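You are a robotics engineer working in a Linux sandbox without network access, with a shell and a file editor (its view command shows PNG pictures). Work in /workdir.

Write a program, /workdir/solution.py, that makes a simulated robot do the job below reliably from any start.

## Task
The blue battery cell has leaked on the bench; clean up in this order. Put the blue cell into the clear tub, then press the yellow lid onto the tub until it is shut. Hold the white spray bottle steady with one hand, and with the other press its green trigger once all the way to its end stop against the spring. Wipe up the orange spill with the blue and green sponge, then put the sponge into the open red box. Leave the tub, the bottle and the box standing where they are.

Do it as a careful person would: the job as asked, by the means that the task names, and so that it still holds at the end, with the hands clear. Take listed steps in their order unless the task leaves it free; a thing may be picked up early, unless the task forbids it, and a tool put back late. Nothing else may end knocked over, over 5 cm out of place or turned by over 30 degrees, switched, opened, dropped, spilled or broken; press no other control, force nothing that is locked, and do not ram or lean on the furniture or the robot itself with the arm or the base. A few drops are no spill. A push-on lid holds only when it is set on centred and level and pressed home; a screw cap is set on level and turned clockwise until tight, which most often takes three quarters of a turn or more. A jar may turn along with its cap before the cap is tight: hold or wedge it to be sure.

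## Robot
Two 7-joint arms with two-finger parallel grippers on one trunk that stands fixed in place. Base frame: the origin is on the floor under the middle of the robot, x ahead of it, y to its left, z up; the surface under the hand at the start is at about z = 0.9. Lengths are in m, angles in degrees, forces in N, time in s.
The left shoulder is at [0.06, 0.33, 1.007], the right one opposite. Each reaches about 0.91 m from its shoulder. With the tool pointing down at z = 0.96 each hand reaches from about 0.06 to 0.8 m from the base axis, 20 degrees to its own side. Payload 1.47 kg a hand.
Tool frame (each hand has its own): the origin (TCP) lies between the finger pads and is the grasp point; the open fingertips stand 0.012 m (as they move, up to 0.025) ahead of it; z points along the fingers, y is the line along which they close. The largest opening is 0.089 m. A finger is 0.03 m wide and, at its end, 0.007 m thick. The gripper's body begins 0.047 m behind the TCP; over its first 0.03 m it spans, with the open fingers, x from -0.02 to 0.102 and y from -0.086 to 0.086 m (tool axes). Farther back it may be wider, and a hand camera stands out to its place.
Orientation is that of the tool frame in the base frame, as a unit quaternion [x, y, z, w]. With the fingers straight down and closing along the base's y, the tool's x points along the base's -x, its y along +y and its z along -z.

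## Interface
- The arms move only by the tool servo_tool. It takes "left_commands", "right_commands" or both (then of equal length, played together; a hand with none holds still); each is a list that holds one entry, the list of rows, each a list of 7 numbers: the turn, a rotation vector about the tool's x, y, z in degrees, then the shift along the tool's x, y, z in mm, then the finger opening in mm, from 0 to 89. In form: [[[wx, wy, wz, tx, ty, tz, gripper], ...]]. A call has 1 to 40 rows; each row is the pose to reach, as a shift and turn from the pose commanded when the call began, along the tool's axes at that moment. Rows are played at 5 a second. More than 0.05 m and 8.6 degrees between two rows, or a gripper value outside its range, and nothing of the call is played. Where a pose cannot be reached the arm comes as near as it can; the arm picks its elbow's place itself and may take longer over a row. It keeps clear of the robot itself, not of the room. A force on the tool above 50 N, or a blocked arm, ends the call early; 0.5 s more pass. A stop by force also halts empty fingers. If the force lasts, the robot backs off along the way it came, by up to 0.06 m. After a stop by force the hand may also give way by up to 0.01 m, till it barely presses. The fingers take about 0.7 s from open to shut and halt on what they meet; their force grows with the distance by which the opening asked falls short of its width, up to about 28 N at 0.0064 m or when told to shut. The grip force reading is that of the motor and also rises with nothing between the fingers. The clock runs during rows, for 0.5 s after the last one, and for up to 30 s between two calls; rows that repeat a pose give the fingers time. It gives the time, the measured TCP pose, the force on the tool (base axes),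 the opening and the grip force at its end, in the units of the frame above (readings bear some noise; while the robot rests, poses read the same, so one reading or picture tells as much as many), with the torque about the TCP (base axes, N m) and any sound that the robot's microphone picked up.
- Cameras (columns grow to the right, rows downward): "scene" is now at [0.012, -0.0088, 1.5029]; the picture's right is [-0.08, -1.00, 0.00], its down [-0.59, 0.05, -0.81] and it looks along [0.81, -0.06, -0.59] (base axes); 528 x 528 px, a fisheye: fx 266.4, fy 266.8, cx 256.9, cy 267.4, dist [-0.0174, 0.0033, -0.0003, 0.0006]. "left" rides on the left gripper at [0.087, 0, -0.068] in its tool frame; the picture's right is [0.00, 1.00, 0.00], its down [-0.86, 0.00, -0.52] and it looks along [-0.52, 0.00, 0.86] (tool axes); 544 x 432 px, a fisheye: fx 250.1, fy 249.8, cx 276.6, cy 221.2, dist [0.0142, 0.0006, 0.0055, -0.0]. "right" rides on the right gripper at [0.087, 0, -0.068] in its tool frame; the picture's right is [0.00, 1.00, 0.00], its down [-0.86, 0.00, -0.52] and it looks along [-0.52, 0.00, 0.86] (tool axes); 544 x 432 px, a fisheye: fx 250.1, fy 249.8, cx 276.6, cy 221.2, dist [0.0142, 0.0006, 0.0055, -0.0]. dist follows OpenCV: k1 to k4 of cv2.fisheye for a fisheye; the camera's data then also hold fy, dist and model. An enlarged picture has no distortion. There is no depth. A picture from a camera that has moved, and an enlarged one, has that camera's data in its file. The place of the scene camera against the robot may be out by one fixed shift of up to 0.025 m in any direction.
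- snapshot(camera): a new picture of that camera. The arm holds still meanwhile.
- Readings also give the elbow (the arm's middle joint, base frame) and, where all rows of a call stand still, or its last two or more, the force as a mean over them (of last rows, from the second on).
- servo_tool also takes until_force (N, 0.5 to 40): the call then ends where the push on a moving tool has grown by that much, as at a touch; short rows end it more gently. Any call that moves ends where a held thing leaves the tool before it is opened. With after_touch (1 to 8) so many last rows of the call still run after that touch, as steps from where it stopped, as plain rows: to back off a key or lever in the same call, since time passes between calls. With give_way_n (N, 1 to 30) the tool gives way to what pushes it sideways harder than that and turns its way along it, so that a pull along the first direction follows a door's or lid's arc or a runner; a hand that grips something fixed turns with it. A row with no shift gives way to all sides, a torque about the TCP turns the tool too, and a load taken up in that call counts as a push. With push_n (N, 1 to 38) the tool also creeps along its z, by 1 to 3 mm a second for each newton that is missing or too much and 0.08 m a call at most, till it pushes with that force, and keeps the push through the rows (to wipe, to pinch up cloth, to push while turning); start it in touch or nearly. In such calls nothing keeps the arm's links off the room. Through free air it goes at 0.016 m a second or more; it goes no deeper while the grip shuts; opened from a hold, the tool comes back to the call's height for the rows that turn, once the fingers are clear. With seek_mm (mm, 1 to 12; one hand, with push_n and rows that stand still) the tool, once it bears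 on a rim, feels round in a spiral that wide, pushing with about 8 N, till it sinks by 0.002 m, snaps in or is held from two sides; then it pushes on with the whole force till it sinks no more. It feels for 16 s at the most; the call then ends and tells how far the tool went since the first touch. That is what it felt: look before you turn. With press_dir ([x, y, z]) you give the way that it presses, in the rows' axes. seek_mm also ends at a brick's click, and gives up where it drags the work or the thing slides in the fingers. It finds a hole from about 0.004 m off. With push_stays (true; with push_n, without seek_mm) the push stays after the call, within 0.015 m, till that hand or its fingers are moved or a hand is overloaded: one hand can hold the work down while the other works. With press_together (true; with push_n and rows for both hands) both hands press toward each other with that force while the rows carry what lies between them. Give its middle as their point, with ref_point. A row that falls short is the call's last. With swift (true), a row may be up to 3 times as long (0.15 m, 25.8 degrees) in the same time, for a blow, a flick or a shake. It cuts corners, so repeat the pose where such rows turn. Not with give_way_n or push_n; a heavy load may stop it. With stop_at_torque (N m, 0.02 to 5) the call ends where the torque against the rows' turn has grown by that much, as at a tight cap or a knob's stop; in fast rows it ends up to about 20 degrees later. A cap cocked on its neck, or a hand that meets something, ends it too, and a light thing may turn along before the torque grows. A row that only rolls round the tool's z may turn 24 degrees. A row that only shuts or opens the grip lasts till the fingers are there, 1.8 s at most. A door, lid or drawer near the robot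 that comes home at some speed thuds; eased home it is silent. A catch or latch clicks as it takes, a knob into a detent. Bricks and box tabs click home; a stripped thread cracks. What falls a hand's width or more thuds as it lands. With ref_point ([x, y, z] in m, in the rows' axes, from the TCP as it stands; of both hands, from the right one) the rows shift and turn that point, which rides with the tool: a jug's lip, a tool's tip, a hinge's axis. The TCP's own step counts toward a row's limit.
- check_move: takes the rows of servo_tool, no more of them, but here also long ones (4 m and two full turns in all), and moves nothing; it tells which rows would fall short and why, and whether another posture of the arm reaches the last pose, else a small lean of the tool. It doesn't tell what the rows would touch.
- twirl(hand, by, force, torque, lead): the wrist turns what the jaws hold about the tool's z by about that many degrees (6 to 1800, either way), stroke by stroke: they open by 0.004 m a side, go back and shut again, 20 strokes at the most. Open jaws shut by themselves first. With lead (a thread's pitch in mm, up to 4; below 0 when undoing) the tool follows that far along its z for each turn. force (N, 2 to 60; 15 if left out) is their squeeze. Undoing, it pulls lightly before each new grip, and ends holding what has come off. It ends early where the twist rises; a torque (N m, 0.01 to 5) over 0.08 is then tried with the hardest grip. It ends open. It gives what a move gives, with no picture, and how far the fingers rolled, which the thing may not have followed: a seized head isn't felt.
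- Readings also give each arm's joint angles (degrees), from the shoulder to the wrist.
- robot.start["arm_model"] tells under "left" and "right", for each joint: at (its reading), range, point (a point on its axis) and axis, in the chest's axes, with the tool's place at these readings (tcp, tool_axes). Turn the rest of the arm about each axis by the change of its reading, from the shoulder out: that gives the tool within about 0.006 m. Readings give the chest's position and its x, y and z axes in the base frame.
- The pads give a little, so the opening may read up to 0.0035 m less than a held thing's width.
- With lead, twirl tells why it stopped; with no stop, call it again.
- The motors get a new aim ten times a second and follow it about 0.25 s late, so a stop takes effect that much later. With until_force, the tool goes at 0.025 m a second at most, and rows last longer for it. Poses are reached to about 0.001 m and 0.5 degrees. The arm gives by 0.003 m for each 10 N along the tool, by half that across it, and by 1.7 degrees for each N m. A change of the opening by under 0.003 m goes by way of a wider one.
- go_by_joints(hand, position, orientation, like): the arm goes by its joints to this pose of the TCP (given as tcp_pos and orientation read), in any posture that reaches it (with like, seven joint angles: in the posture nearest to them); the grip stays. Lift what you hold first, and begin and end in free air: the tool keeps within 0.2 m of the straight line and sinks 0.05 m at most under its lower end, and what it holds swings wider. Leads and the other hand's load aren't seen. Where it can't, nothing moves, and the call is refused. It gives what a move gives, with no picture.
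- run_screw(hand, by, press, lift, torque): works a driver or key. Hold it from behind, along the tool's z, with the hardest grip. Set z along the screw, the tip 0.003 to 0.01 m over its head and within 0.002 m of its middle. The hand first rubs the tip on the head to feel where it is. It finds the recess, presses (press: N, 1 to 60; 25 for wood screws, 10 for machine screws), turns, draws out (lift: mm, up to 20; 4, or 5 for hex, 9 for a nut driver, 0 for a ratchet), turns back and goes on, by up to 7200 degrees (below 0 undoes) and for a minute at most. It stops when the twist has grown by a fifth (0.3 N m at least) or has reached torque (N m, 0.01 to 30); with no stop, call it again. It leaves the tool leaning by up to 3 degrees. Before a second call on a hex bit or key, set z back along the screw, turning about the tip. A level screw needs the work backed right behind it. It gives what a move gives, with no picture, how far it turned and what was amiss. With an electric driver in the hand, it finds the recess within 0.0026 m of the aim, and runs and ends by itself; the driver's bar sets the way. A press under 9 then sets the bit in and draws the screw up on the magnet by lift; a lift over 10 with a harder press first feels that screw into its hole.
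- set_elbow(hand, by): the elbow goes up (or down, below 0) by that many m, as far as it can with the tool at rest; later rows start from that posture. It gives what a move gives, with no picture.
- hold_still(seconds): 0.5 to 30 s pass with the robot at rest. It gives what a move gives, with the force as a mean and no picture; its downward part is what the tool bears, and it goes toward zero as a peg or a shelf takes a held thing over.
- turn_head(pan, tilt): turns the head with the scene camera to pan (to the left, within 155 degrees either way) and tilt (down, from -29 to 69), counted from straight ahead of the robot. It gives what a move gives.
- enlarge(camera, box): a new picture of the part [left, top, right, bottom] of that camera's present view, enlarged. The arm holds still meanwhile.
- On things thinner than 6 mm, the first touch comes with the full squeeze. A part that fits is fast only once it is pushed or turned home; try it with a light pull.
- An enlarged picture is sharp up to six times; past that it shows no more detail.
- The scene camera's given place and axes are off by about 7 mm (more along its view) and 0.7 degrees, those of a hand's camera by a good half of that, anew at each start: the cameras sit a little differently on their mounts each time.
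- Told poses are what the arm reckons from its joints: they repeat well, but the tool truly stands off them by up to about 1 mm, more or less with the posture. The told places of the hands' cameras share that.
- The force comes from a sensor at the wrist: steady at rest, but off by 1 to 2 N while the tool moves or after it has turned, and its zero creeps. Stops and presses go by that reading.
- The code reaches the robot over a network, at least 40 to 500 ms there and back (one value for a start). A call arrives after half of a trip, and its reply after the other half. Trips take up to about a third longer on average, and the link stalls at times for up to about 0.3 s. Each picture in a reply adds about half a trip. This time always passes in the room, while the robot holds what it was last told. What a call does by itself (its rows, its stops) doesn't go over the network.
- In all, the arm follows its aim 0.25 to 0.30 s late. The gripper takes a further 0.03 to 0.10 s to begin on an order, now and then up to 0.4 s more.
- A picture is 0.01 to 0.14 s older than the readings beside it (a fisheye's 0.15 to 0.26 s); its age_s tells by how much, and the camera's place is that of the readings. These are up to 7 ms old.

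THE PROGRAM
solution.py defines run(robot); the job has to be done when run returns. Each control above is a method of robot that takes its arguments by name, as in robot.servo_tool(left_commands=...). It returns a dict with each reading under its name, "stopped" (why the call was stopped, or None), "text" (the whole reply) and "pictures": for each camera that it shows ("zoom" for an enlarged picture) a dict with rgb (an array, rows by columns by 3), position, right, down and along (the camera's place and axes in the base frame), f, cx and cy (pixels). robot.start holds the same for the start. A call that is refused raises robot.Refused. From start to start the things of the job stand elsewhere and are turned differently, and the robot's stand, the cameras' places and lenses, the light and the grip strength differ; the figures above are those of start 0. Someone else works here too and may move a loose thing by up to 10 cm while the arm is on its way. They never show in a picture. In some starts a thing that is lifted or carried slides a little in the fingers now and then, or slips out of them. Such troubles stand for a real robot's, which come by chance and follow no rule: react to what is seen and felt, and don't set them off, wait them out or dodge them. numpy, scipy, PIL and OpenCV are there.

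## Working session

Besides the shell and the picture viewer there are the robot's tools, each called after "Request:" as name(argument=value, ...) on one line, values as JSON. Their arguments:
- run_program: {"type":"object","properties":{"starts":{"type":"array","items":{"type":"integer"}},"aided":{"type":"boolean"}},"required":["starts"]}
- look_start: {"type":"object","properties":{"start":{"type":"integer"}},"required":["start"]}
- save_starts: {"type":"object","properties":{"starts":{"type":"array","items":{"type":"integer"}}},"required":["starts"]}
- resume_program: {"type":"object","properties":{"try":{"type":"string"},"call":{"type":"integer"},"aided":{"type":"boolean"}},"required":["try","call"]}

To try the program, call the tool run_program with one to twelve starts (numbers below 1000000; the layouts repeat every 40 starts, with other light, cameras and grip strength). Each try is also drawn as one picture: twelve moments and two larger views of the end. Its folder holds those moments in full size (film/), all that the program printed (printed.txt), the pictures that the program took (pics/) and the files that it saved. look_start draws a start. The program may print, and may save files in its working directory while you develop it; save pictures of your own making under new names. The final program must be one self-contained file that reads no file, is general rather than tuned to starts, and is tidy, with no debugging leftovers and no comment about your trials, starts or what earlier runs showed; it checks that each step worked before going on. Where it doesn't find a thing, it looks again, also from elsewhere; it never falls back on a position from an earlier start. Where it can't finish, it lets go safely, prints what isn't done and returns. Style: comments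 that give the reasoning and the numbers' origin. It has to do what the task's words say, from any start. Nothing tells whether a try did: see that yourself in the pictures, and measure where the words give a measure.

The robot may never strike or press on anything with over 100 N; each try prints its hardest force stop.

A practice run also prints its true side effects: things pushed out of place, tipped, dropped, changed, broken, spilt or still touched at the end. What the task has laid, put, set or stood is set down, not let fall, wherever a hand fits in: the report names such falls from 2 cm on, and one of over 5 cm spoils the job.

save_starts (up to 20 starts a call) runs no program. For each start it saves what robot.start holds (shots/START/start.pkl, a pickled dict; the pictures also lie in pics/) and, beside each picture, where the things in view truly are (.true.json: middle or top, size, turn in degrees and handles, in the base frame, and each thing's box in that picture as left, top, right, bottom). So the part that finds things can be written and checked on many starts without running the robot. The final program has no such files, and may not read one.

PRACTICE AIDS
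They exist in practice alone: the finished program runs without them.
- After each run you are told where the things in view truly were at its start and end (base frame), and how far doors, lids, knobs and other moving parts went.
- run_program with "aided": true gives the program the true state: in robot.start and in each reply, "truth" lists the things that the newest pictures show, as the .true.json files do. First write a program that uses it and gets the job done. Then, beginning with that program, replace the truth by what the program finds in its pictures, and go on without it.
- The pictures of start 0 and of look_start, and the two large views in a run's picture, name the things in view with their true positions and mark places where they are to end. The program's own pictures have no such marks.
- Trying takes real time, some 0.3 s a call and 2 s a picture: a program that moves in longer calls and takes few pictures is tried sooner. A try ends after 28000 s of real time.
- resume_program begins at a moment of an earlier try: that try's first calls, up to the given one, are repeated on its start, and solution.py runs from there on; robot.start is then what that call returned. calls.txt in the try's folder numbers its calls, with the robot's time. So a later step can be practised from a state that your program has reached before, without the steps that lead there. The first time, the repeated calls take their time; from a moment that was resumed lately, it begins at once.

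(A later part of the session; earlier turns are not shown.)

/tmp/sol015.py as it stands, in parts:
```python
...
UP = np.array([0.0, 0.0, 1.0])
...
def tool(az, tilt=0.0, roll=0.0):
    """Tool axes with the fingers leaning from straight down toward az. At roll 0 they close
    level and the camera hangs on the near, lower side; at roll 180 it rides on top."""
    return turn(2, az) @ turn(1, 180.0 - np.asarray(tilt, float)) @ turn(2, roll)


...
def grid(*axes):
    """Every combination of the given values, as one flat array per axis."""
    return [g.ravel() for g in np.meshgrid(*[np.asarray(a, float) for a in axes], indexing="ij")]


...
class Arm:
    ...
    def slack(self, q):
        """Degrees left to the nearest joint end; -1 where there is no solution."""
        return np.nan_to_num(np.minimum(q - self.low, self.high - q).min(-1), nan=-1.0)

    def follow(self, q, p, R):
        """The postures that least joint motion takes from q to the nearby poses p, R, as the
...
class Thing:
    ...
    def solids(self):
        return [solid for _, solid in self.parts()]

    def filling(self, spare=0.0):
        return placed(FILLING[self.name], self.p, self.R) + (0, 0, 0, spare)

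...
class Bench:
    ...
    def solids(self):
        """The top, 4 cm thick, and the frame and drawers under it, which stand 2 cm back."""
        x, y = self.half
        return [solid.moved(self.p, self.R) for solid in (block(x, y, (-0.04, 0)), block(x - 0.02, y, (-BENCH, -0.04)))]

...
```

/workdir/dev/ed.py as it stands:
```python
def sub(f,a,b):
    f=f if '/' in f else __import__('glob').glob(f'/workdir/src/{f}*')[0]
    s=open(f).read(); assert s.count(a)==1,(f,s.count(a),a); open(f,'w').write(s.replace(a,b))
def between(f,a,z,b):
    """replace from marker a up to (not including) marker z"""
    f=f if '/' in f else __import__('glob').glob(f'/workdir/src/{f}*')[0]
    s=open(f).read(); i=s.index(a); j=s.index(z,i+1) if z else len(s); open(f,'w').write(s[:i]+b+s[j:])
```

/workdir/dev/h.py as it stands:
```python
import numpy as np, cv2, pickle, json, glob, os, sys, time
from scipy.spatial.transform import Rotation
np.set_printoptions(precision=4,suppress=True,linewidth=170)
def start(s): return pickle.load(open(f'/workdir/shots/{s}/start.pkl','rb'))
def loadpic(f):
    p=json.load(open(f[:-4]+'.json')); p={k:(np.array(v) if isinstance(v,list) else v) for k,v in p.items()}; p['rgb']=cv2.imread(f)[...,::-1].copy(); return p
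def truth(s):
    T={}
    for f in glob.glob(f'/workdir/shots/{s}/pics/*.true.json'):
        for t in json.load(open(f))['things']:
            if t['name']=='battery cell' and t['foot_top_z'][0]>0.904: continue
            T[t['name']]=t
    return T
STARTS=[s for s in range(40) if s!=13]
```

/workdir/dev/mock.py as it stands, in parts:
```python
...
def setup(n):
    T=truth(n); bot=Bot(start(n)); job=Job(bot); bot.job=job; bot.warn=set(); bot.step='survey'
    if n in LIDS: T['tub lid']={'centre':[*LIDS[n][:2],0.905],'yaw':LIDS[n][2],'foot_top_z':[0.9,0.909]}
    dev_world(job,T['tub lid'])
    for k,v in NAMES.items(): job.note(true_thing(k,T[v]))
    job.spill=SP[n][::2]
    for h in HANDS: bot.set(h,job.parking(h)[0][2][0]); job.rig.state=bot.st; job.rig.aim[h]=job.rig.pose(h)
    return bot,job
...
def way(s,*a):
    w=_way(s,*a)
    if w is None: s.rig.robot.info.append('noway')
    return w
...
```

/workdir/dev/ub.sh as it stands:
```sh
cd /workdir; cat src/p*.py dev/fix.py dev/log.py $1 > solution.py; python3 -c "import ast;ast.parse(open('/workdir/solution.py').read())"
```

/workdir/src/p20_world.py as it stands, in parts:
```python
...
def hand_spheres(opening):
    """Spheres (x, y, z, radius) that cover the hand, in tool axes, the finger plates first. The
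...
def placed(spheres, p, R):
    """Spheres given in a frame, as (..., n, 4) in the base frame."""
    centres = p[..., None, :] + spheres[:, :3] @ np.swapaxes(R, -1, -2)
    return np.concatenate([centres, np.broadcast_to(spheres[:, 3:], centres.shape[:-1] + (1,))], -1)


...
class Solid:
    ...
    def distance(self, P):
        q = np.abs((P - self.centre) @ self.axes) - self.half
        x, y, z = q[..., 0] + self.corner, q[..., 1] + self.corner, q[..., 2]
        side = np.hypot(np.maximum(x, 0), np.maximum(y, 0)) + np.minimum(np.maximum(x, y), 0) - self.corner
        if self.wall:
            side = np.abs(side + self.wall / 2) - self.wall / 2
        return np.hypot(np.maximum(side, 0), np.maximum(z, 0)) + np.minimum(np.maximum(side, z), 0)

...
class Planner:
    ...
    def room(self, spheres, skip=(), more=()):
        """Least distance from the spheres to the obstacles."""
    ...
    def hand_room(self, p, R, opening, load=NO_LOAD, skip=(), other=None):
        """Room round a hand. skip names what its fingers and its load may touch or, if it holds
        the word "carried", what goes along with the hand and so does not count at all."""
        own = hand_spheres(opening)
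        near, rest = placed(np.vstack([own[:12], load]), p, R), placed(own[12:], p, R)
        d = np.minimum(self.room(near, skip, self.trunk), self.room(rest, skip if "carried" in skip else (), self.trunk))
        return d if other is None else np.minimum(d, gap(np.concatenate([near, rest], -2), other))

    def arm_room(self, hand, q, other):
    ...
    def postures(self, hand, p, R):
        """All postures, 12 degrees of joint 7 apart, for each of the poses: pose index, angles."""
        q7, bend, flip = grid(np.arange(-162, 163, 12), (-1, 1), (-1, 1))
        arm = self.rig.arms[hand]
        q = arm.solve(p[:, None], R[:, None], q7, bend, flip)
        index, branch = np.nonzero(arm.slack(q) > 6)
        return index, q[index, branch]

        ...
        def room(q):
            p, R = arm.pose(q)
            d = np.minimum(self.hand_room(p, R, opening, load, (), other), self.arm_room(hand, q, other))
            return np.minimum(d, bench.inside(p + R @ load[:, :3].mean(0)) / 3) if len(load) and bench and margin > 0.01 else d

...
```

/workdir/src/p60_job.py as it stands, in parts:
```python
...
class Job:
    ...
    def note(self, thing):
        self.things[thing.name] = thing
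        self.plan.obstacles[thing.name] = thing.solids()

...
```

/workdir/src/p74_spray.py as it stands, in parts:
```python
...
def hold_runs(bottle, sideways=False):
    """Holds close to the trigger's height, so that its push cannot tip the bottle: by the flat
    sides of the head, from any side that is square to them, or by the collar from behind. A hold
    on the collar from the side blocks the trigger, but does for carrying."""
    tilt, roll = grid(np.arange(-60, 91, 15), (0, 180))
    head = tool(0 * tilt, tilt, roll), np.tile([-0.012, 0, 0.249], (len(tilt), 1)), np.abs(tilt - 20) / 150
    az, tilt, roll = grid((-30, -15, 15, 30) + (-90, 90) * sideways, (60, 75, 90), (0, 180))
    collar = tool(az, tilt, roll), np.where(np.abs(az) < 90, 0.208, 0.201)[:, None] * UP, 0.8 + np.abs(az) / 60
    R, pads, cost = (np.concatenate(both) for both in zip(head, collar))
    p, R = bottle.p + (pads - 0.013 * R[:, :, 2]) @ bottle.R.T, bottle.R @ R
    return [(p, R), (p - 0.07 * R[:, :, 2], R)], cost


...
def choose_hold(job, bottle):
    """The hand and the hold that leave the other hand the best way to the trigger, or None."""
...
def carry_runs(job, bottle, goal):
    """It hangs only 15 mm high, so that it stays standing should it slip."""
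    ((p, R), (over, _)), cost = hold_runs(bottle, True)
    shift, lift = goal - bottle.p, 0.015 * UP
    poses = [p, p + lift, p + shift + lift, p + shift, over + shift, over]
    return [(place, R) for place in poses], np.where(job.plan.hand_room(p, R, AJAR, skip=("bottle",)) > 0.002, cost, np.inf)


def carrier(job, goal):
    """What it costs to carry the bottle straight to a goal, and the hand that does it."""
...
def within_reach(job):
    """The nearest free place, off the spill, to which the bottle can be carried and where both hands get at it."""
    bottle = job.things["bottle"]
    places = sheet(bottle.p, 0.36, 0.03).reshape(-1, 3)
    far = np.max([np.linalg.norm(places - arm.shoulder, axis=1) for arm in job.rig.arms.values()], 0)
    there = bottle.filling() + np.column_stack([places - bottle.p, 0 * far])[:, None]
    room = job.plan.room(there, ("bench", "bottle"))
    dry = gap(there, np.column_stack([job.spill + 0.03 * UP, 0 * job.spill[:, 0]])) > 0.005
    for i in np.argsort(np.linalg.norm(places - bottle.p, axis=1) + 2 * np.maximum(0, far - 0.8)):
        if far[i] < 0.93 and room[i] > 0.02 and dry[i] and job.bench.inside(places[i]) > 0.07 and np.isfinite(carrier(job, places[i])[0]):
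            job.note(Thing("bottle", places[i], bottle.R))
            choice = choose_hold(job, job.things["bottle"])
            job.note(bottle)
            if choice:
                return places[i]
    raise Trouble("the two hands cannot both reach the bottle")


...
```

```bash
cd /workdir/dev; export OMP_NUM_THREADS=1 OPENBLAS_NUM_THREADS=1; cat > w4.py <<'E'
from mock import *
n=int(sys.argv[1]); bot,job=setup(n); bot.info=[]
job.plan.obstacles.pop('lid'); job.plan.obstacles.pop('cell')
bottle=job.things['bottle']; arm=job.rig.arms['left']
poses,cost=carry_runs(job,bottle,np.array([0.79,0.206,0.9]))
i=47
p,R=poses[0]
_,q=job.plan.postures('left',p[i][None],R[i][None]); r=job.plan.arm_room('left',q,None)
print(np.column_stack([q.round(),r.round(3),arm.slack(q).round()])[r>0])
q=q[r>0]
for p,R in poses[1:]:
    q,miss=arm.follow(q,p[i],R[i]); print(miss.round(4),job.plan.arm_room('left',q,None).round(3),arm.slack(q).round())
print(job.plan.room(bottle.filling() + np.linspace(0, 1, 12)[:, None, None] * np.append(np.array([0.79,0.206,0.9]) - bottle.p, 0), ("bench", "bottle")))
for k in job.plan.obstacles:
    print(k,np.min([s.distance(placed(hand_spheres(AJAR),poses[4][0][i],poses[4][1][i])[:,:3])-hand_spheres(AJAR)[:,3] for s in job.plan.obstacles[k]],1).round(3))
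E
python3 w4.py 0
```

```text
[[ 167.     -51.    -123.      41.     122.     -43.    -162.       0.023    8.   ]
 [ -13.      51.      57.      41.     122.     -43.    -162.       0.023   13.   ]
 [ 148.     -30.    -139.      91.     -49.       8.      30.       0.009   27.   ]
 [ -32.      30.      41.      91.     -49.       8.      30.       0.009   88.   ]
 [ 136.     -39.    -120.      88.     -72.      17.      42.       0.024   39.   ]
 [ -44.      39.      60.      88.     -72.      17.      42.       0.024   79.   ]
 [-167.     -48.     141.      40.    -126.     -42.     150.       0.031    8.   ]
 [  13.      48.     -39.      40.    -126.     -42.     150.       0.031   25.   ]
 [   6.      47.     -14.      36.    -154.     -40.     162.       0.034   13.   ]]
[0.003  0.003  0.     0.     0.     0.     0.0038 0.0038 0.0057] [0.003 0.003 0.016 0.016 0.03  0.03  0.009 0.009 0.011] [ 2.  5. 28. 88. 40. 79.  5. 18. 12.]
[0.     0.     0.     0.     0.     0.     0.0002 0.0002 0.    ] [-0.015 -0.015 -0.004 -0.004  0.008  0.008 -0.016 -0.016 -0.018] [-19.  -3.  20.  85.  36.  87.  -5.  -5.  -6.]
[0. 0. 0. 0. 0. 0. 0. 0. 0.] [-0.025 -0.025 -0.014 -0.014 -0.002 -0.002 -0.026 -0.026 -0.029] [-21.  -6.  18.  85.  35.  86.  -8.  -8.  -7.]
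[0. 0. 0. 0. 0. 0. 0. 0. 0.] [-0.036 -0.036  0.009  0.009  0.026  0.026 -0.029 -0.029 -0.037] [-28. -24.  35.  70.  55.  74. -24. -24. -24.]
[0.0002 0.0002 0.0003 0.0003 0.0001 0.0001 0.0002 0.0002 0.0002] [-0.018 -0.018  0.024  0.024  0.049  0.049 -0.023 -0.023 -0.028] [-17. -17.  42.  75.  56.  79. -14. -14. -14.]
[0.0348 0.0314 0.0284 0.0258 0.0235 0.0213 0.019  0.0167 0.0145 0.0122 0.01   0.0077]
bench [0.219 0.259]
clutter [0.162 0.137 0.014 0.377 0.638 0.298 0.28  0.423 0.406 0.949]
tub [0.435]
sponge [0.196 0.187]
box [0.261 0.173 0.198]
bottle [0.117 0.093 0.081 0.07  0.061 0.065 0.055 0.055 0.099 0.092]
```

```bash
cd /workdir/dev; export OMP_NUM_THREADS=1 OPENBLAS_NUM_THREADS=1; cat > /tmp/e.py <<'E'
import sys; sys.path.insert(0,'/workdir/dev')
from ed import *
sub('p74','''    az, tilt, roll = grid((-30, -15, 15, 30) + (-90, 90) * sideways, (60, 75, 90), (0, 180))
    collar = tool(az, tilt, roll), np.where(np.abs(az) < 90, 0.208, 0.201)[:, None] * UP, 0.8 + np.abs(az) / 60
''','''    az, tilt, roll, z = grid(np.arange(-105, 106, 7.5) if sideways else (-30, -15, 15, 30), (52, 60, 75, 82, 90), (0, 180), (0.208, 0.202))
    collar = tool(az, tilt, roll), z[:, None] * UP, 0.8 + np.minimum(np.abs(az), 45) / 60 + 30 * (0.208 - z)
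''')
sub('p74','''job.plan.hand_room(p, R, AJAR, skip=("bottle",)) > 0.002''','''job.plan.hand_room(p, R, AJAR) > 0.002''')
sub('p74','''            choice = choose_hold(job, job.things["bottle"])
            job.note(bottle)
            if choice:''','''            serves = choose_hold(job, job.things["bottle"]) and np.isfinite(carrier(job, bottle.p)[0])
            job.note(bottle)
            if serves:''')
sub('p74','''    """The nearest free place, off the spill, to which the bottle can be carried and where both hands get at it."""''','''    """The nearest free place, off the spill, where both hands get at the bottle, and to and from which it can be carried."""''')
E
python3 /tmp/e.py; cat > w4.py <<'E'
from mock import *
n=int(sys.argv[1]); bot,job=setup(n); bot.info=[]
bottle=job.things['bottle']
poses,cost=carry_runs(job,bottle,bottle.p)
az, tilt, roll, z = grid(np.arange(-105, 106, 7.5), (52, 60, 75, 82, 90), (0, 180), (0.208, 0.202))
job.plan.obstacles={'bottle':bottle.solids()}
r=job.plan.hand_room(*poses[0],AJAR)[22:]
for t in (52,60,75,82,90):
    for zz in (0.208,0.202): print(t,zz,(1000*r[(tilt==t)&(z==zz)&(roll==0)&(az<=0)]).round().astype(int))
print((1000*job.plan.hand_room(*poses[0],AJAR)[:22]).round())
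E
python3 w4.py 0;  STEPS=spray python3 mock.py 0
```

```text
52 0.208 [-6 -1 -5 -8 -8 -8 -8 -8 -7 -7 -2 -4 -4 -3 -3]
52 0.202 [-3  0 -2 -2 -6 -7 -7 -7 -7 -7 -2 -4 -4 -3 -3]
60 0.208 [-1  1 -2 -6 -6 -6 -6 -6 -6 -5 -4  2  2  3  4]
60 0.202 [-1  1  1  0 -2 -6 -5 -4 -4 -5 -4  2  2  3  4]
75 0.208 [ 1  1  3  0 -1 -1 -1 -1 -1 -1 -2  0  5  9  9]
75 0.202 [1 2 3 4 4 2 1 2 2 2 1 2 6 9 9]
82 0.208 [1 1 2 3 1 1 1 1 1 1 1 2 6 9 9]
82 0.202 [2 2 2 4 4 4 5 6 6 6 6 6 9 9 9]
90 0.208 [ 1  2  3  4  4  4  4  4  4  4  5  6  8 10 10]
90 0.202 [ 1  2  3  4  4  5  6  8 10 10 10 10 10 10 10]
[-4. -4. 10. 10. 12. 12. 12. 12. 12. 12. 12. 12. 12. 12. 12. 12. 12. 12. 12. 12. 12. 12.]
0 [spray: the two hands cannot both reach the bottle] null 3 rows 44  7s
```

```bash
cd /workdir/dev; export OMP_NUM_THREADS=1 OPENBLAS_NUM_THREADS=1; cat > /tmp/e.py <<'E'
import sys; sys.path.insert(0,'/workdir/dev')
from ed import *
sub('p74','(52, 60, 75, 82, 90), (0, 180), (0.208, 0.202))','(60, 68, 75, 82, 90), (0, 180), (0.208, 0.199))')
E
python3 /tmp/e.py; sed -i 's/(52, 60, 75, 82, 90)/(60, 68, 75, 82, 90)/; s/(52,60,75,82,90)/(60, 68, 75, 82, 90)/; s/0\.202/0.199/g' w4.py; python3 w4.py 0;  STEPS=spray python3 mock.py 0
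```

```text
60 0.208 [-1  1 -2 -6 -6 -6 -6 -6 -6 -5 -4  2  2  3  4]
60 0.199 [-1  2  3  3 -2 -5 -4 -4 -4 -5 -4  2  2  3  4]
68 0.208 [ 0  1  1 -3 -3 -3 -3 -3 -3 -3 -3  0  6  8  9]
68 0.199 [ 0  2  2  3  3  0 -1  0  0  0 -1  2  7  8  9]
75 0.208 [ 1  1  3  0 -1 -1 -1 -1 -1 -1 -2  0  5  9  9]
75 0.199 [1 2 3 4 4 4 3 4 4 4 3 5 8 9 9]
82 0.208 [1 1 2 3 1 1 1 1 1 1 1 2 6 9 9]
82 0.199 [2 2 2 4 4 4 5 7 9 9 8 8 9 9 9]
90 0.208 [ 1  2  3  4  4  4  4  4  4  4  5  6  8 10 10]
90 0.199 [ 1  2  3  4  4  5  6  8 10 10 10 10 10 10 10]
[-4. -4. 10. 10. 12. 12. 12. 12. 12. 12. 12. 12. 12. 12. 12. 12. 12. 12. 12. 12. 12. 12.]
0 carry[0.85 0.03] carry[0.82 0.27] 543 null 14 rows 543  9s
```

```bash
cd /workdir
sh dev/ub.sh; cd dev; export OMP_NUM_THREADS=1 OPENBLAS_NUM_THREADS=1; nohup python3 mock.py 1 2 3 4 5 9 11 12 14 15 16 17 18 > /tmp/m1.txt 2>&1 &
cd /workdir/dev; OMP_NUM_THREADS=1 OPENBLAS_NUM_THREADS=1 nohup python3 mock.py 19 22 23 24 25 26 27 30 32 33 34 36 38 39 > /tmp/m2.txt 2>&1 &
```

```text
(no output)
```

Request:
run_program(starts=[0,6,8,21,28,31,20,29,10,35,7,37], aided=true)

```text
start 0: the program ran to its end; ended at 1146 s after 679 calls; force stops 0; side effects: pad was laid on the spill, not wiped over it; picture: runs/018_start0/film.png
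truly, at the start (base frame, m): battery cell middle [0.779, 0.027, 0.932], turned -69.0 degrees; sample tub middle [0.669, -0.295, 0.941], turned 65.0 degrees; spray bottle middle [0.821, 0.27, 1.035], turned -99.0 degrees; spray bottle trigger middle [0.827, 0.307, 1.125], turned to -0.0 degrees (shut 0.0, open 20.0); cleaning sponge middle [0.704, 0.212, 0.916]; reject box middle [0.345, 0.112, 0.93], turned -113.0 degrees; reject box lid middle [0.409, 0.084, 1.015], turned to 105.0 degrees (shut 0.0, open 105.0); contact arm middle [0.524, 0.25, 1.075], turned to 108.0 degrees (shut 0.0, open 108.0); battery cell middle [0.411, -0.193, 0.94], turned 167.0 degrees; battery cell middle [0.411, -0.214, 0.94], turned 157.0 degrees; battery cell middle [0.429, -0.183, 0.94], turned -57.0 degrees; battery cell middle [0.429, -0.203, 0.94], turned -74.0 degrees; battery cell middle [0.411, -0.234, 0.94], turned 94.0 degrees; battery cell middle [0.429, -0.224, 0.94], turned 43.0 degrees; battery cell middle [0.411, -0.255, 0.94], turned 157.0 degrees; battery cell middle [0.429, -0.244, 0.94], turned 47.0 degrees
truly, at the end (base frame, m): sample tub middle [0.679, -0.303, 0.941], turned 64.0 degrees; spray bottle middle [0.821, 0.269, 1.035], turned -97.0 degrees; spray bottle trigger middle [0.826, 0.306, 1.125], turned to -0.0 degrees (shut 0.0, open 20.0); cleaning sponge middle [0.704, 0.212, 0.916]; reject box middle [0.345, 0.112, 0.93], turned -113.0 degrees; emergency stop middle [0.345, -0.47, 0.99], slid to 0.0 (shut 0.0, open 0.008); cell analyser plug middle [0.264, 0.44, 0.96], turned 90.0 degrees; station selector middle [0.35, -0.57, 0.971], turned to 45.0 degrees (shut -45.0, open 45.0); main switch middle [0.35, -0.665, 0.971], turned to 45.0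 degrees (shut -45.0, open 45.0); lift down button middle [0.423, -0.535, 0.965], slid to -0.0 (shut 0.0, open 0.004)
truly, parts that move: spray bottle trigger turns from 0 (shut) to 20 (open) degrees: -0 at the start, -0 to -0 on the way, -0 at the end; reject box lid turns from 0 (shut) to 105 (open) degrees: 105 at the start, 105 to 105 on the way, 105 at the end; contact arm turns from 0 (shut) to 108 (open) degrees: 108 at the start, 62 to 108 on the way, 108 at the end; emergency stop slides from 0 (shut) to 8 (open) mm: 0 at the start, 0 to 0 on the way, 0 at the end; mode dial turns from -55 (shut) to 55 (open) degrees: -0 at the start, -0 to -0 on the way, 0 at the end; start button slides from 0 (shut) to 4 (open) mm: -0 at the start, -0 to -0 on the way, -0 at the end; analyser power switch turns from 9 (shut) to -9 (open) degrees: 9 at the start, 9 to 9 on the way, 9 at the end; sprung contact pin slides from 0 (shut) to 3 (open) mm: -0 at the start, -0 to -0 on the way, -0 at the end
While trying to shut the tub: the right hand finds no way to a viewpoint
While trying to shut the tub: stopped in row 1 (right hand): the force on the tool changed by as much as was asked; the commanded pose now lies on the row's line, as far along as the tool got
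While trying to spray once: the left hand finds no way to the bottle
While trying to spray once: stopped in row 13 (left hand): the arm was blocked (hand on something outside); the commanded pose is now the measured one
While trying to spray once: the fingers did not close on the bottle's head
While trying to spray once: the fingers did not close on the bottle's head
While trying to spray once: the fingers did not close on the bottle's head
Not done: spray once; wipe up the spill; put the sponge into the box

start 6: the program ran to its end; ended at 1074 s after 530 calls; force stops 0; side effects: cleaning sponge was let fall 3 cm into its place; picture: runs/018_start6/film.png
truly, at the start (base frame, m): battery cell middle [0.245, -0.347, 0.932], turned -35.0 degrees; sample tub middle [0.74, -0.201, 0.941], turned 72.0 degrees; spray bottle middle [0.224, -0.632, 1.035], turned 118.0 degrees; spray bottle trigger middle [0.241, -0.665, 1.125], turned to -0.0 degrees (shut 0.0, open 20.0); cleaning sponge middle [0.668, -0.517, 0.916]; reject box middle [0.595, -0.424, 0.93], turned -138.0 degrees; tub lid middle [0.58, -0.155, 0.905], turned -135.0 degrees; contact arm middle [0.513, -0.725, 1.075], turned to 108.0 degrees (shut 0.0, open 108.0); reject box lid middle [0.643, -0.476, 1.015], turned to 105.0 degrees (shut 0.0, open 105.0)
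truly, at the end (base frame, m): sample tub middle [0.734, -0.207, 0.941], turned 68.0 degrees; spray bottle middle [0.224, -0.634, 1.035], turned 109.0 degrees; cleaning sponge middle [0.588, -0.432, 0.92]; reject box middle [0.595, -0.424, 0.93], turned -138.0 degrees
truly, parts that move: spray bottle trigger turns from 0 (shut) to 20 (open) degrees: -0 at the start, -0 to 20 on the way, -0 at the end; contact arm turns from 0 (shut) to 108 (open) degrees: 108 at the start, 108 to 108 on the way, 108 at the end; reject box lid turns from 0 (shut) to 105 (open) degrees: 105 at the start, 105 to 105 on the way, 105 at the end; mode dial turns from -55 (shut) to 55 (open) degrees: -0 at the start, -0 to -0 on the way, -0 at the end; start button slides from 0 (shut) to 4 (open) mm: -0 at the start, -0 to -0 on the way, -0 at the end; analyser power switch turns from 9 (shut) to -9 (open) degrees: 9 at the start, 9 to 9 on the way, 9 at the end; sprung contact pin slides from 0 (shut) to 3 (open) mm: -0 at the start, -0 to -0 on the way, -0 at the end; upper bench drawer slides from 0 (shut) to 290 (open) mm: 0 at the start, 0 to 0 on the way, 0 at the end
While trying to spray once: the right hand finds no way to the trigger
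While trying to spray once: the bottle is not where it was
All done.

start 8: the program ran to its end; ended at 655 s after 352 calls; force stops 0; side effects: cleaning sponge was let fall 3 cm into its place; picture: runs/018_start8/film.png
truly, at the start (base frame, m): battery cell middle [0.445, 0.086, 0.932], turned -87.0 degrees; sample tub middle [0.613, 0.464, 0.941], turned 158.0 degrees; spray bottle middle [0.448, -0.14, 1.035], turned 37.0 degrees; spray bottle trigger middle [0.419, -0.162, 1.125], turned to -0.0 degrees (shut 0.0, open 20.0); cleaning sponge middle [0.745, 0.007, 0.916]; reject box middle [0.642, 0.136, 0.93], turned 168.0 degrees; reject box lid middle [0.628, 0.067, 1.015], turned to 105.0 degrees (shut 0.0, open 105.0)
truly, at the end (base frame, m): sample tub middle [0.608, 0.469, 0.941], turned 158.0 degrees; spray bottle middle [0.448, -0.138, 1.035], turned 40.0 degrees; spray bottle trigger middle [0.42, -0.162, 1.125], turned to -0.0 degrees (shut 0.0, open 20.0); cleaning sponge middle [0.632, 0.139, 0.92]; reject box middle [0.642, 0.136, 0.93], turned 168.0 degrees
truly, parts that move: spray bottle trigger turns from 0 (shut) to 20 (open) degrees: -0 at the start, -0 to 20 on the way, -0 at the end; reject box lid turns from 0 (shut) to 105 (open) degrees: 105 at the start, 105 to 105 on the way, 105 at the end; contact arm turns from 0 (shut) to 108 (open) degrees: 108 at the start, 108 to 108 on the way, 108 at the end; upper bench drawer slides from 0 (shut) to 290 (open) mm: 0 at the start, 0 to 0 on the way, 0 at the end; lower bench drawer slides from 0 (shut) to 290 (open) mm: 0 at the start, 0 to 0 on the way, 0 at the end; air valve turns from 90 (shut) to 0 (open) degrees: 0 at the start, 0 to 0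 on the way, 0 at the end; lift down button slides from 0 (shut) to 4 (open) mm: -0 at the start, -0 to -0 on the way, -0 at the end; start button slides from 0 (shut) to 4 (open) mm: -0 at the start, -0 to -0 on the way, -0 at the end
All done.

start 21: the program ran to its end; ended at 1667 s after 885 calls; force stops 0; side effects: none; picture: runs/018_start21/film.png
truly, at the start (base frame, m): battery cell middle [0.637, -0.054, 0.932], turned 98.0 degrees; sample tub middle [0.815, -0.433, 0.941], turned 54.0 degrees; spray bottle middle [0.733, 0.191, 1.035], turned 178.0 degrees; spray bottle trigger middle [0.77, 0.189, 1.125], turned to -0.0 degrees (shut 0.0, open 20.0); cleaning sponge middle [0.599, 0.1, 0.916]; reject box middle [0.294, 0.036, 0.93], turned -29.0 degrees; reject box lid middle [0.328, 0.097, 1.015], turned to 105.0 degrees (shut 0.0, open 105.0); contact arm middle [0.474, 0.2, 1.075], turned to 108.0 degrees (shut 0.0, open 108.0); battery cell middle [0.361, -0.243, 0.94], turned 167.0 degrees; battery cell middle [0.361, -0.264, 0.94], turned 157.0 degrees; battery cell middle [0.379, -0.233, 0.94], turned -57.0 degrees; battery cell middle [0.379, -0.253, 0.94], turned -74.0 degrees; battery cell middle [0.361, -0.284, 0.94], turned 94.0 degrees; battery cell middle [0.379, -0.274, 0.94], turned 43.0 degrees; battery cell middle [0.361, -0.305, 0.94], turned 157.0 degrees; battery cell middle [0.379, -0.294, 0.94], turned 47.0 degrees
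truly, at the end (base frame, m): sample tub middle [0.822, -0.441, 0.941], turned 61.0 degrees; spray bottle middle [0.731, 0.194, 1.035], turned -169.0 degrees; cleaning sponge middle [0.316, 0.025, 0.92]; reject box middle [0.294, 0.036, 0.93], turned -29.0 degrees; emergency stop middle [0.295, -0.52, 0.99], slid to 0.0 (shut 0.0, open 0.008); cell analyser plug middle [0.214, 0.39, 0.96], turned 90.0 degrees; station selector middle [0.3, -0.62, 0.971], turned to 45.0 degrees (shut -45.0, open 45.0); lift down button middle [0.373, -0.585, 0.965], slid to -0.0 (shut 0.0, open 0.004); main switch middle [0.3, -0.715, 0.971], turned to 45.0 degrees (shut -45.0, open 45.0); lift up button middle [0.373, -0.655, 0.965], slid to -0.0 (shut 0.0, open 0.004); battery cell middle [0.361, -0.386, 0.94], turned 59.0 degrees; battery cell middle [0.361, -0.366, 0.94], turned -51.0 degrees
truly, parts that move: spray bottle trigger turns from 0 (shut) to 20 (open) degrees: -0 at the start, -0 to 20 on the way, -0 at the end; reject box lid turns from 0 (shut) to 105 (open) degrees: 105 at the start, 105 to 105 on the way, 105 at the end; contact arm turns from 0 (shut) to 108 (open) degrees: 108 at the start, 108 to 108 on the way, 108 at the end; emergency stop slides from 0 (shut) to 8 (open) mm: 0 at the start, 0 to 0 on the way, 0 at the end; analyser power switch turns from 9 (shut) to -9 (open) degrees: 9 at the start, 9 to 9 on the way, 9 at the end; mode dial turns from -55 (shut) to 55 (open) degrees: -0 at the start, -0 to -0 on the way, -0 at the end; start button slides from 0 (shut) to 4 (open) mm: -0 at the start, -0 to -0 on the way, -0 at the end; air valve turns from 90 (shut) to 0 (open) degrees: 0 at the start, 0 to 0 on the way, 0 at the end
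While trying to shut the tub: the left hand finds no way to centre the lid
While trying to shut the tub: the lid is not where it was
While trying to spray once: stopped in row 6 (left hand): the arm was blocked (upper arm on something outside); the commanded pose is now the measured one
While trying to spray once: stopped (left hand): the arm was blocked (upper arm on something outside); the commanded pose is now the measured one
While trying to spray once: stopped in row 35 (left hand): the arm was blocked; the commanded pose is now the measured one
While trying to spray once: stopped in row 37 (left hand): the arm was blocked; the commanded pose is now the measured one
All done.

start 28: the program ran to its end; ended at 536 s after 266 calls; force stops 0; side effects: none; picture: runs/018_start28/film.png
truly, at the start (base frame, m): battery cell middle [0.57, 0.129, 0.932], turned 150.0 degrees; sample tub middle [0.583, 0.343, 0.941], turned 58.0 degrees; spray bottle middle [0.427, -0.38, 1.035], turned 76.0 degrees; spray bottle trigger middle [0.419, -0.415, 1.125], turned to -0.0 degrees (shut 0.0, open 20.0); cleaning sponge middle [0.549, -0.282, 0.916]; reject box middle [0.912, 0.096, 0.93], turned 3.0 degrees; tub lid middle [0.37, 0.25, 0.905], turned -90.0 degrees
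truly, at the end (base frame, m): sample tub middle [0.58, 0.336, 0.941], turned 57.0 degrees; spray bottle middle [0.428, -0.378, 1.035], turned 79.0 degrees; spray bottle trigger middle [0.421, -0.414, 1.125], turned to -0.0 degrees (shut 0.0, open 20.0); cleaning sponge middle [0.901, 0.09, 0.936]; reject box middle [0.912, 0.096, 0.93], turned 3.0 degrees
truly, parts that move: spray bottle trigger turns from 0 (shut) to 20 (open) degrees: -0 at the start, -0 to 20 on the way, -0 at the end; contact arm turns from 0 (shut) to 108 (open) degrees: 108 at the start, 108 to 108 on the way, 108 at the end; mode dial turns from -55 (shut) to 55 (open) degrees: -0 at the start, -0 to -0 on the way, -0 at the end; start button slides from 0 (shut) to 4 (open) mm: -0 at the start, -0 to -0 on the way, -0 at the end; analyser power switch turns from 9 (shut) to -9 (open) degrees: 9 at the start, 9 to 9 on the way, 9 at the end; upper bench drawer slides from 0 (shut) to 290 (open) mm: 0 at the start, 0 to 0 on the way, 0 at the end; lower bench drawer slides from 0 (shut) to 290 (open) mm: 0 at the start, 0 to 0 on the way, 0 at the end; bench scale tare button slides from 0 (shut) to 2 (open) mm: -0 at the start, -0 to -0 on the way, -0 at the end
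All done.

start 31: the program ran to its end; ended at 721 s after 433 calls; force stops 0; side effects: pad was laid on the spill, not wiped over it; picture: runs/018_start31/film.png
truly, at the start (base frame, m): battery cell middle [0.522, -0.002, 0.932], turned 10.0 degrees; sample tub middle [0.759, 0.296, 0.941], turned -169.0 degrees; spray bottle middle [0.64, -0.256, 1.035], turned 47.0 degrees; spray bottle trigger middle [0.615, -0.283, 1.125], turned to -0.0 degrees (shut 0.0, open 20.0); cleaning sponge middle [0.828, -0.035, 0.916]; reject box middle [0.831, 0.117, 0.93], turned 50.0 degrees
truly, at the end (base frame, m): battery cell middle [0.549, 0.002, 0.909], turned -16.0 degrees; sample tub middle [0.759, 0.296, 0.941], turned -169.0 degrees; spray bottle middle [0.64, -0.256, 1.035], turned 47.0 degrees; spray bottle trigger middle [0.615, -0.283, 1.125], turned to -0.0 degrees (shut 0.0, open 20.0); cleaning sponge middle [0.828, -0.035, 0.916]; reject box middle [0.831, 0.117, 0.93], turned 50.0 degrees
truly, parts that move: spray bottle trigger turns from 0 (shut) to 20 (open) degrees: -0 at the start, -0 to -0 on the way, -0 at the end; reject box lid turns from 0 (shut) to 105 (open) degrees: 105 at the start, 105 to 105 on the way, 105 at the end; contact arm turns from 0 (shut) to 108 (open) degrees: 108 at the start, 108 to 108 on the way, 108 at the end; mode dial turns from -55 (shut) to 55 (open) degrees: -0 at the start, -0 to -0 on the way, -0 at the end; start button slides from 0 (shut) to 4 (open) mm: -0 at the start, -0 to -0 on the way, -0 at the end; analyser power switch turns from 9 (shut) to -9 (open) degrees: 9 at the start, 9 to 9 on the way, 9 at the end; sprung contact pin slides from 0 (shut) to 3 (open)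 mm: -0 at the start, -0 to -0 on the way, -0 at the end; bench scale tare button slides from 0 (shut) to 2 (open) mm: -0 at the start, -0 to -0 on the way, -0 at the end
While trying to put the cell into the tub: stopped in row 13 (left hand): the held thing left the tool; the commanded pose is now the measured one
While trying to put the cell into the tub: the cell is not in the tub
While trying to put the cell into the tub: stopped in row 7 (left hand): the held thing left the tool; the commanded pose is now the measured one
While trying to put the cell into the tub: the cell is not in the tub
While trying to put the cell into the tub: stopped in row 2 (left hand): the force on the tool changed by as much as was asked; the commanded pose now lies on the row's line, as far along as the tool got
Not done: put the cell into the tub; shut the tub; spray once; wipe up the spill; put the sponge into the box

start 20: the program ran to its end; ended at 581 s after 288 calls; force stops 0; side effects: none; picture: runs/018_start20/film.png
truly, at the start (base frame, m): battery cell middle [0.558, 0.06, 0.932], turned -171.0 degrees; sample tub middle [0.599, 0.273, 0.941], turned 18.0 degrees; spray bottle middle [0.553, -0.326, 1.035], turned 178.0 degrees; spray bottle trigger middle [0.59, -0.328, 1.125], turned to -0.0 degrees (shut 0.0, open 20.0); cleaning sponge middle [0.648, 0.057, 0.916]; reject box middle [0.909, -0.051, 0.93], turned -125.0 degrees; tub lid middle [0.47, 0.25, 0.905], turned -90.0 degrees
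truly, at the end (base frame, m): sample tub middle [0.595, 0.278, 0.941], turned 18.0 degrees; spray bottle middle [0.552, -0.326, 1.035], turned 178.0 degrees; spray bottle trigger middle [0.589, -0.327, 1.125], turned to -0.0 degrees (shut 0.0, open 20.0); cleaning sponge middle [0.895, -0.055, 0.936]; reject box middle [0.909, -0.051, 0.93], turned -125.0 degrees
truly, parts that move: spray bottle trigger turns from 0 (shut) to 20 (open) degrees: -0 at the start, -0 to -0 on the way, -0 at the end; sprung contact pin slides from 0 (shut) to 3 (open) mm: -0 at the start, -0 to -0 on the way, -0 at the end; contact arm turns from 0 (shut) to 108 (open) degrees: 108 at the start, 108 to 108 on the way, 108 at the end; mode dial turns from -55 (shut) to 55 (open) degrees: -0 at the start, -0 to -0 on the way, -0 at the end; start button slides from 0 (shut) to 4 (open) mm: -0 at the start, -0 to -0 on the way, -0 at the end; analyser power switch turns from 9 (shut) to -9 (open) degrees: 9 at the start, 9 to 9 on the way, 9 at the end; reject box lid turns from 0 (shut) to 105 (open) degrees: 105 at the start, 105 to 105 on the way, 105 at the end; upper bench drawer slides from 0 (shut) to 290 (open) mm: 0 at the start, 0 to 0 on the way, 0 at the end
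While trying to look over the bench: not found: bottle
All done.

start 29: the program ran to its end; ended at 933 s after 420 calls; force stops 0; side effects: cleaning sponge was let fall 4 cm into its place; picture: runs/018_start29/film.png
truly, at the start (base frame, m): battery cell middle [0.429, 0.06, 0.932], turned 157.0 degrees; sample tub middle [0.546, 0.322, 0.941], turned 6.0 degrees; spray bottle middle [0.454, -0.232, 1.035], turned 90.0 degrees; spray bottle trigger middle [0.454, -0.268, 1.125], turned to -0.0 degrees (shut 0.0, open 20.0); cleaning sponge middle [0.584, -0.234, 0.916]; reject box middle [0.669, 0.077, 0.93], turned 123.0 degrees; reject box lid middle [0.61, 0.039, 1.015], turned to 105.0 degrees (shut 0.0, open 105.0); tub lid middle [0.42, 0.3, 0.905], turned -90.0 degrees; contact arm middle [0.776, -0.15, 1.075], turned to 108.0 degrees (shut 0.0, open 108.0)
truly, at the end (base frame, m): sample tub middle [0.544, 0.329, 0.941], turned 3.0 degrees; spray bottle middle [0.455, -0.231, 1.035], turned 92.0 degrees; spray bottle trigger middle [0.456, -0.267, 1.125], turned to -0.0 degrees (shut 0.0, open 20.0); cleaning sponge middle [0.672, 0.095, 0.951]; reject box middle [0.669, 0.077, 0.93], turned 123.0 degrees
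truly, parts that move: spray bottle trigger turns from 0 (shut) to 20 (open) degrees: -0 at the start, -0 to 20 on the way, -0 at the end; reject box lid turns from 0 (shut) to 105 (open) degrees: 105 at the start, 105 to 105 on the way, 105 at the end; contact arm turns from 0 (shut) to 108 (open) degrees: 108 at the start, 108 to 108 on the way, 108 at the end; sprung contact pin slides from 0 (shut) to 3 (open) mm: -0 at the start, -0 to -0 on the way, -0 at the end; mode dial turns from -55 (shut) to 55 (open) degrees: -0 at the start, -0 to -0 on the way, -0 at the end; start button slides from 0 (shut) to 4 (open) mm: -0 at the start, -0 to -0 on the way, -0 at the end; analyser power switch turns from 9 (shut) to -9 (open) degrees: 9 at the start, 9 to 9 on the way, 9 at the end; upper bench drawer slides from 0 (shut) to 290 (open) mm: 0 at the start, 0 to 0 on the way, 0 at the end
While trying to put the sponge into the box: the sponge is not in the box
While trying to put the sponge into the box: the sponge is not where it was
All done.

start 10: the program ran to its end; ended at 648 s after 293 calls; force stops 0; side effects: none; picture: runs/018_start10/film.png
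truly, at the start (base frame, m): battery cell middle [0.283, 0.093, 0.932], turned -169.0 degrees; sample tub middle [0.497, 0.123, 0.941], turned -118.0 degrees; spray bottle middle [0.263, -0.001, 1.035], turned -154.0 degrees; spray bottle trigger middle [0.296, 0.015, 1.125], turned to -0.0 degrees (shut 0.0, open 20.0); cleaning sponge middle [0.391, -0.215, 0.916]; reject box middle [0.775, 0.094, 0.93], turned -98.0 degrees; contact arm middle [0.676, -0.15, 1.075], turned to 108.0 degrees (shut 0.0, open 108.0); tub lid middle [0.32, 0.3, 0.905], turned -90.0 degrees; mode dial middle [0.61, -0.235, 0.962], turned to -0.0 degrees (shut -55.0, open 55.0); start button middle [0.6, -0.303, 0.955], slid to -0.0 (shut 0.0, open 0.004); cell analyser middle [0.635, -0.22, 0.961], turned -90.0 degrees; analyser power switch middle [0.652, -0.303, 0.956], turned to 9.0 degrees (shut 9.0, open -9.0)
truly, at the end (base frame, m): sample tub middle [0.497, 0.129, 0.941], turned -117.0 degrees; spray bottle middle [0.263, -0.001, 1.035], turned -154.0 degrees; cleaning sponge middle [0.775, 0.105, 0.936]; reject box middle [0.775, 0.094, 0.93], turned -98.0 degrees
truly, parts that move: spray bottle trigger turns from 0 (shut) to 20 (open) degrees: -0 at the start, -0 to 20 on the way, -0 at the end; contact arm turns from 0 (shut) to 108 (open) degrees: 108 at the start, 108 to 108 on the way, 108 at the end; mode dial turns from -55 (shut) to 55 (open) degrees: -0 at the start, -0 to -0 on the way, -0 at the end; start button slides from 0 (shut) to 4 (open) mm: -0 at the start, -0 to -0 on the way, -0 at the end; analyser power switch turns from 9 (shut) to -9 (open) degrees: 9 at the start, 9 to 9 on the way, 9 at the end; sprung contact pin slides from 0 (shut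) to 3 (open) mm: -0 at the start, -0 to -0 on the way, -0 at the end; bench scale tare button slides from 0 (shut) to 2 (open) mm: -0 at the start, -0 to -0 on the way, -0 at the end; reject box lid turns from 0 (shut) to 105 (open) degrees: 105 at the start, 105 to 105 on the way, 105 at the end
All done.

start 35: the program ran to its end; ended at 555 s after 278 calls; force stops 0; side effects: none; picture: runs/018_start35/film.png
truly, at the start (base frame, m): battery cell middle [0.697, 0.129, 0.932], turned 105.0 degrees; sample tub middle [0.67, 0.293, 0.941], turned 121.0 degrees; spray bottle middle [0.561, -0.237, 1.035], turned 70.0 degrees; spray bottle trigger middle [0.548, -0.272, 1.125], turned to -0.0 degrees (shut 0.0, open 20.0); cleaning sponge middle [0.675, -0.065, 0.916]; reject box middle [0.56, 0.15, 0.93], turned 173.0 degrees; reject box lid middle [0.552, 0.08, 1.015], turned to 105.0 degrees (shut 0.0, open 105.0); tub lid middle [0.47, 0.3, 0.905], turned -90.0 degrees
truly, at the end (base frame, m): sample tub middle [0.66, 0.305, 0.941], turned 117.0 degrees; spray bottle middle [0.561, -0.236, 1.035], turned 73.0 degrees; spray bottle trigger middle [0.55, -0.271, 1.125], turned to -0.0 degrees (shut 0.0, open 20.0); cleaning sponge middle [0.573, 0.151, 0.936]; reject box middle [0.56, 0.15, 0.93], turned 173.0 degrees
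truly, parts that move: spray bottle trigger turns from 0 (shut) to 20 (open) degrees: -0 at the start, -0 to 20 on the way, -0 at the end; reject box lid turns from 0 (shut) to 105 (open) degrees: 105 at the start, 105 to 105 on the way, 105 at the end; contact arm turns from 0 (shut) to 108 (open) degrees: 108 at the start, 108 to 108 on the way, 108 at the end; mode dial turns from -55 (shut) to 55 (open) degrees: -0 at the start, -0 to -0 on the way, -0 at the end; start button slides from 0 (shut) to 4 (open) mm: -0 at the start, -0 to -0 on the way, -0 at the end; bench scale tare button slides from 0 (shut) to 2 (open) mm: -0 at the start, -0 to -0 on the way, -0 at the end; upper bench drawer slides from 0 (shut) to 290 (open) mm: 0 at the start, 0 to 0 on the way, 0 at the end; lower bench drawer slides from 0 (shut) to 290 (open) mm: 0 at the start, 0 to 0 on the way, 0 at the end
All done.

start 7: the program ran to its end; ended at 568 s after 285 calls; force stops 0; side effects: cleaning sponge was let fall 2 cm into its place; picture: runs/018_start7/film.png
truly, at the start (base frame, m): battery cell middle [0.271, 0.394, 0.932], turned -22.0 degrees; sample tub middle [0.25, 0.868, 0.941], turned -36.0 degrees; spray bottle middle [0.657, 0.296, 1.035], turned 60.0 degrees; spray bottle trigger middle [0.639, 0.264, 1.125], turned to -0.0 degrees (shut 0.0, open 20.0); cleaning sponge middle [0.349, 0.368, 0.916]; reject box middle [0.534, 0.581, 0.93], turned 116.0 degrees; reject box lid middle [0.471, 0.55, 1.015], turned to 105.0 degrees (shut 0.0, open 105.0); tub lid middle [0.156, 0.58, 0.905], turned -45.0 degrees
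truly, at the end (base frame, m): sample tub middle [0.24, 0.87, 0.941], turned -40.0 degrees; spray bottle middle [0.658, 0.298, 1.035], turned 61.0 degrees; spray bottle trigger middle [0.64, 0.266, 1.125], turned to -0.0 degrees (shut 0.0, open 20.0); cleaning sponge middle [0.541, 0.579, 0.92]; reject box middle [0.534, 0.581, 0.93], turned 116.0 degrees; reject box lid middle [0.471, 0.55, 1.015], turned to 105.0 degrees (shut 0.0, open 105.0)
truly, parts that move: spray bottle trigger turns from 0 (shut) to 20 (open) degrees: -0 at the start, -0 to 20 on the way, -0 at the end; reject box lid turns from 0 (shut) to 105 (open) degrees: 105 at the start, 105 to 105 on the way, 105 at the end; contact arm turns from 0 (shut) to 108 (open) degrees: 108 at the start, 108 to 108 on the way, 108 at the end; mode dial turns from -55 (shut) to 55 (open) degrees: -0 at the start, -0 to -0 on the way, -0 at the end; upper bench drawer slides from 0 (shut) to 290 (open) mm: 0 at the start, 0 to 0 on the way, 0 at the end; lower bench drawer slides from 0 (shut) to 290 (open) mm: 0 at the start, 0 to 0 on the way, 0 at the end; lift down button slides from 0 (shut) to 4 (open) mm: -0 at the start, -0 to -0 on the way, -0 at the end; bench scale tare button slides from 0 (shut) to 2 (open) mm: -0 at the start, -0 to -0 on the way, -0 at the end
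All done.

start 37: the program ran to its end; ended at 674 s after 331 calls; force stops 0; side effects: none; picture: runs/018_start37/film.png
truly, at the start (base frame, m): battery cell middle [0.525, 0.111, 0.932], turned 24.0 degrees; sample tub middle [0.589, 0.421, 0.941], turned -113.0 degrees; spray bottle middle [0.473, -0.331, 1.035], turned 30.0 degrees; spray bottle trigger middle [0.441, -0.35, 1.125], turned to -0.0 degrees (shut 0.0, open 20.0); cleaning sponge middle [0.709, -0.045, 0.916]; reject box middle [0.748, 0.103, 0.93], turned 153.0 degrees; tub lid middle [0.42, 0.25, 0.905], turned -90.0 degrees; reject box lid middle [0.716, 0.04, 1.015], turned to 105.0 degrees (shut 0.0, open 105.0); contact arm middle [0.776, -0.2, 1.075], turned to 108.0 degrees (shut 0.0, open 108.0); mode dial middle [0.71, -0.285, 0.962], turned to -0.0 degrees (shut -55.0, open 55.0)
truly, at the end (base frame, m): sample tub middle [0.581, 0.425, 0.941], turned -113.0 degrees; spray bottle middle [0.473, -0.33, 1.035], turned 33.0 degrees; spray bottle trigger middle [0.442, -0.35, 1.125], turned to -0.0 degrees (shut 0.0, open 20.0); cleaning sponge middle [0.747, 0.096, 0.936]; reject box middle [0.748, 0.103, 0.93], turned 153.0 degrees
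truly, parts that move: spray bottle trigger turns from 0 (shut) to 20 (open) degrees: -0 at the start, -0 to 20 on the way, -0 at the end; reject box lid turns from 0 (shut) to 105 (open) degrees: 105 at the start, 105 to 105 on the way, 105 at the end; contact arm turns from 0 (shut) to 108 (open) degrees: 108 at the start, 108 to 108 on the way, 108 at the end; mode dial turns from -55 (shut) to 55 (open) degrees: -0 at the start, -0 to -0 on the way, -0 at the end; air valve turns from 90 (shut) to 0 (open) degrees: 0 at the start, 0 to 0 on the way, 0 at the end; lift down button slides from 0 (shut) to 4 (open) mm: -0 at the start, -0 to -0 on the way, -0 at the end; start button slides from 0 (shut) to 4 (open) mm: -0 at the start, -0 to -0 on the way, -0 at the end; analyser power switch turns from 9 (shut) to -9 (open) degrees: 9 at the start, 9 to 9 on the way, 9 at the end
While trying to put the cell into the tub: stopped in row 8 (left hand): the held thing left the tool; the commanded pose is now the measured one
All done.
```

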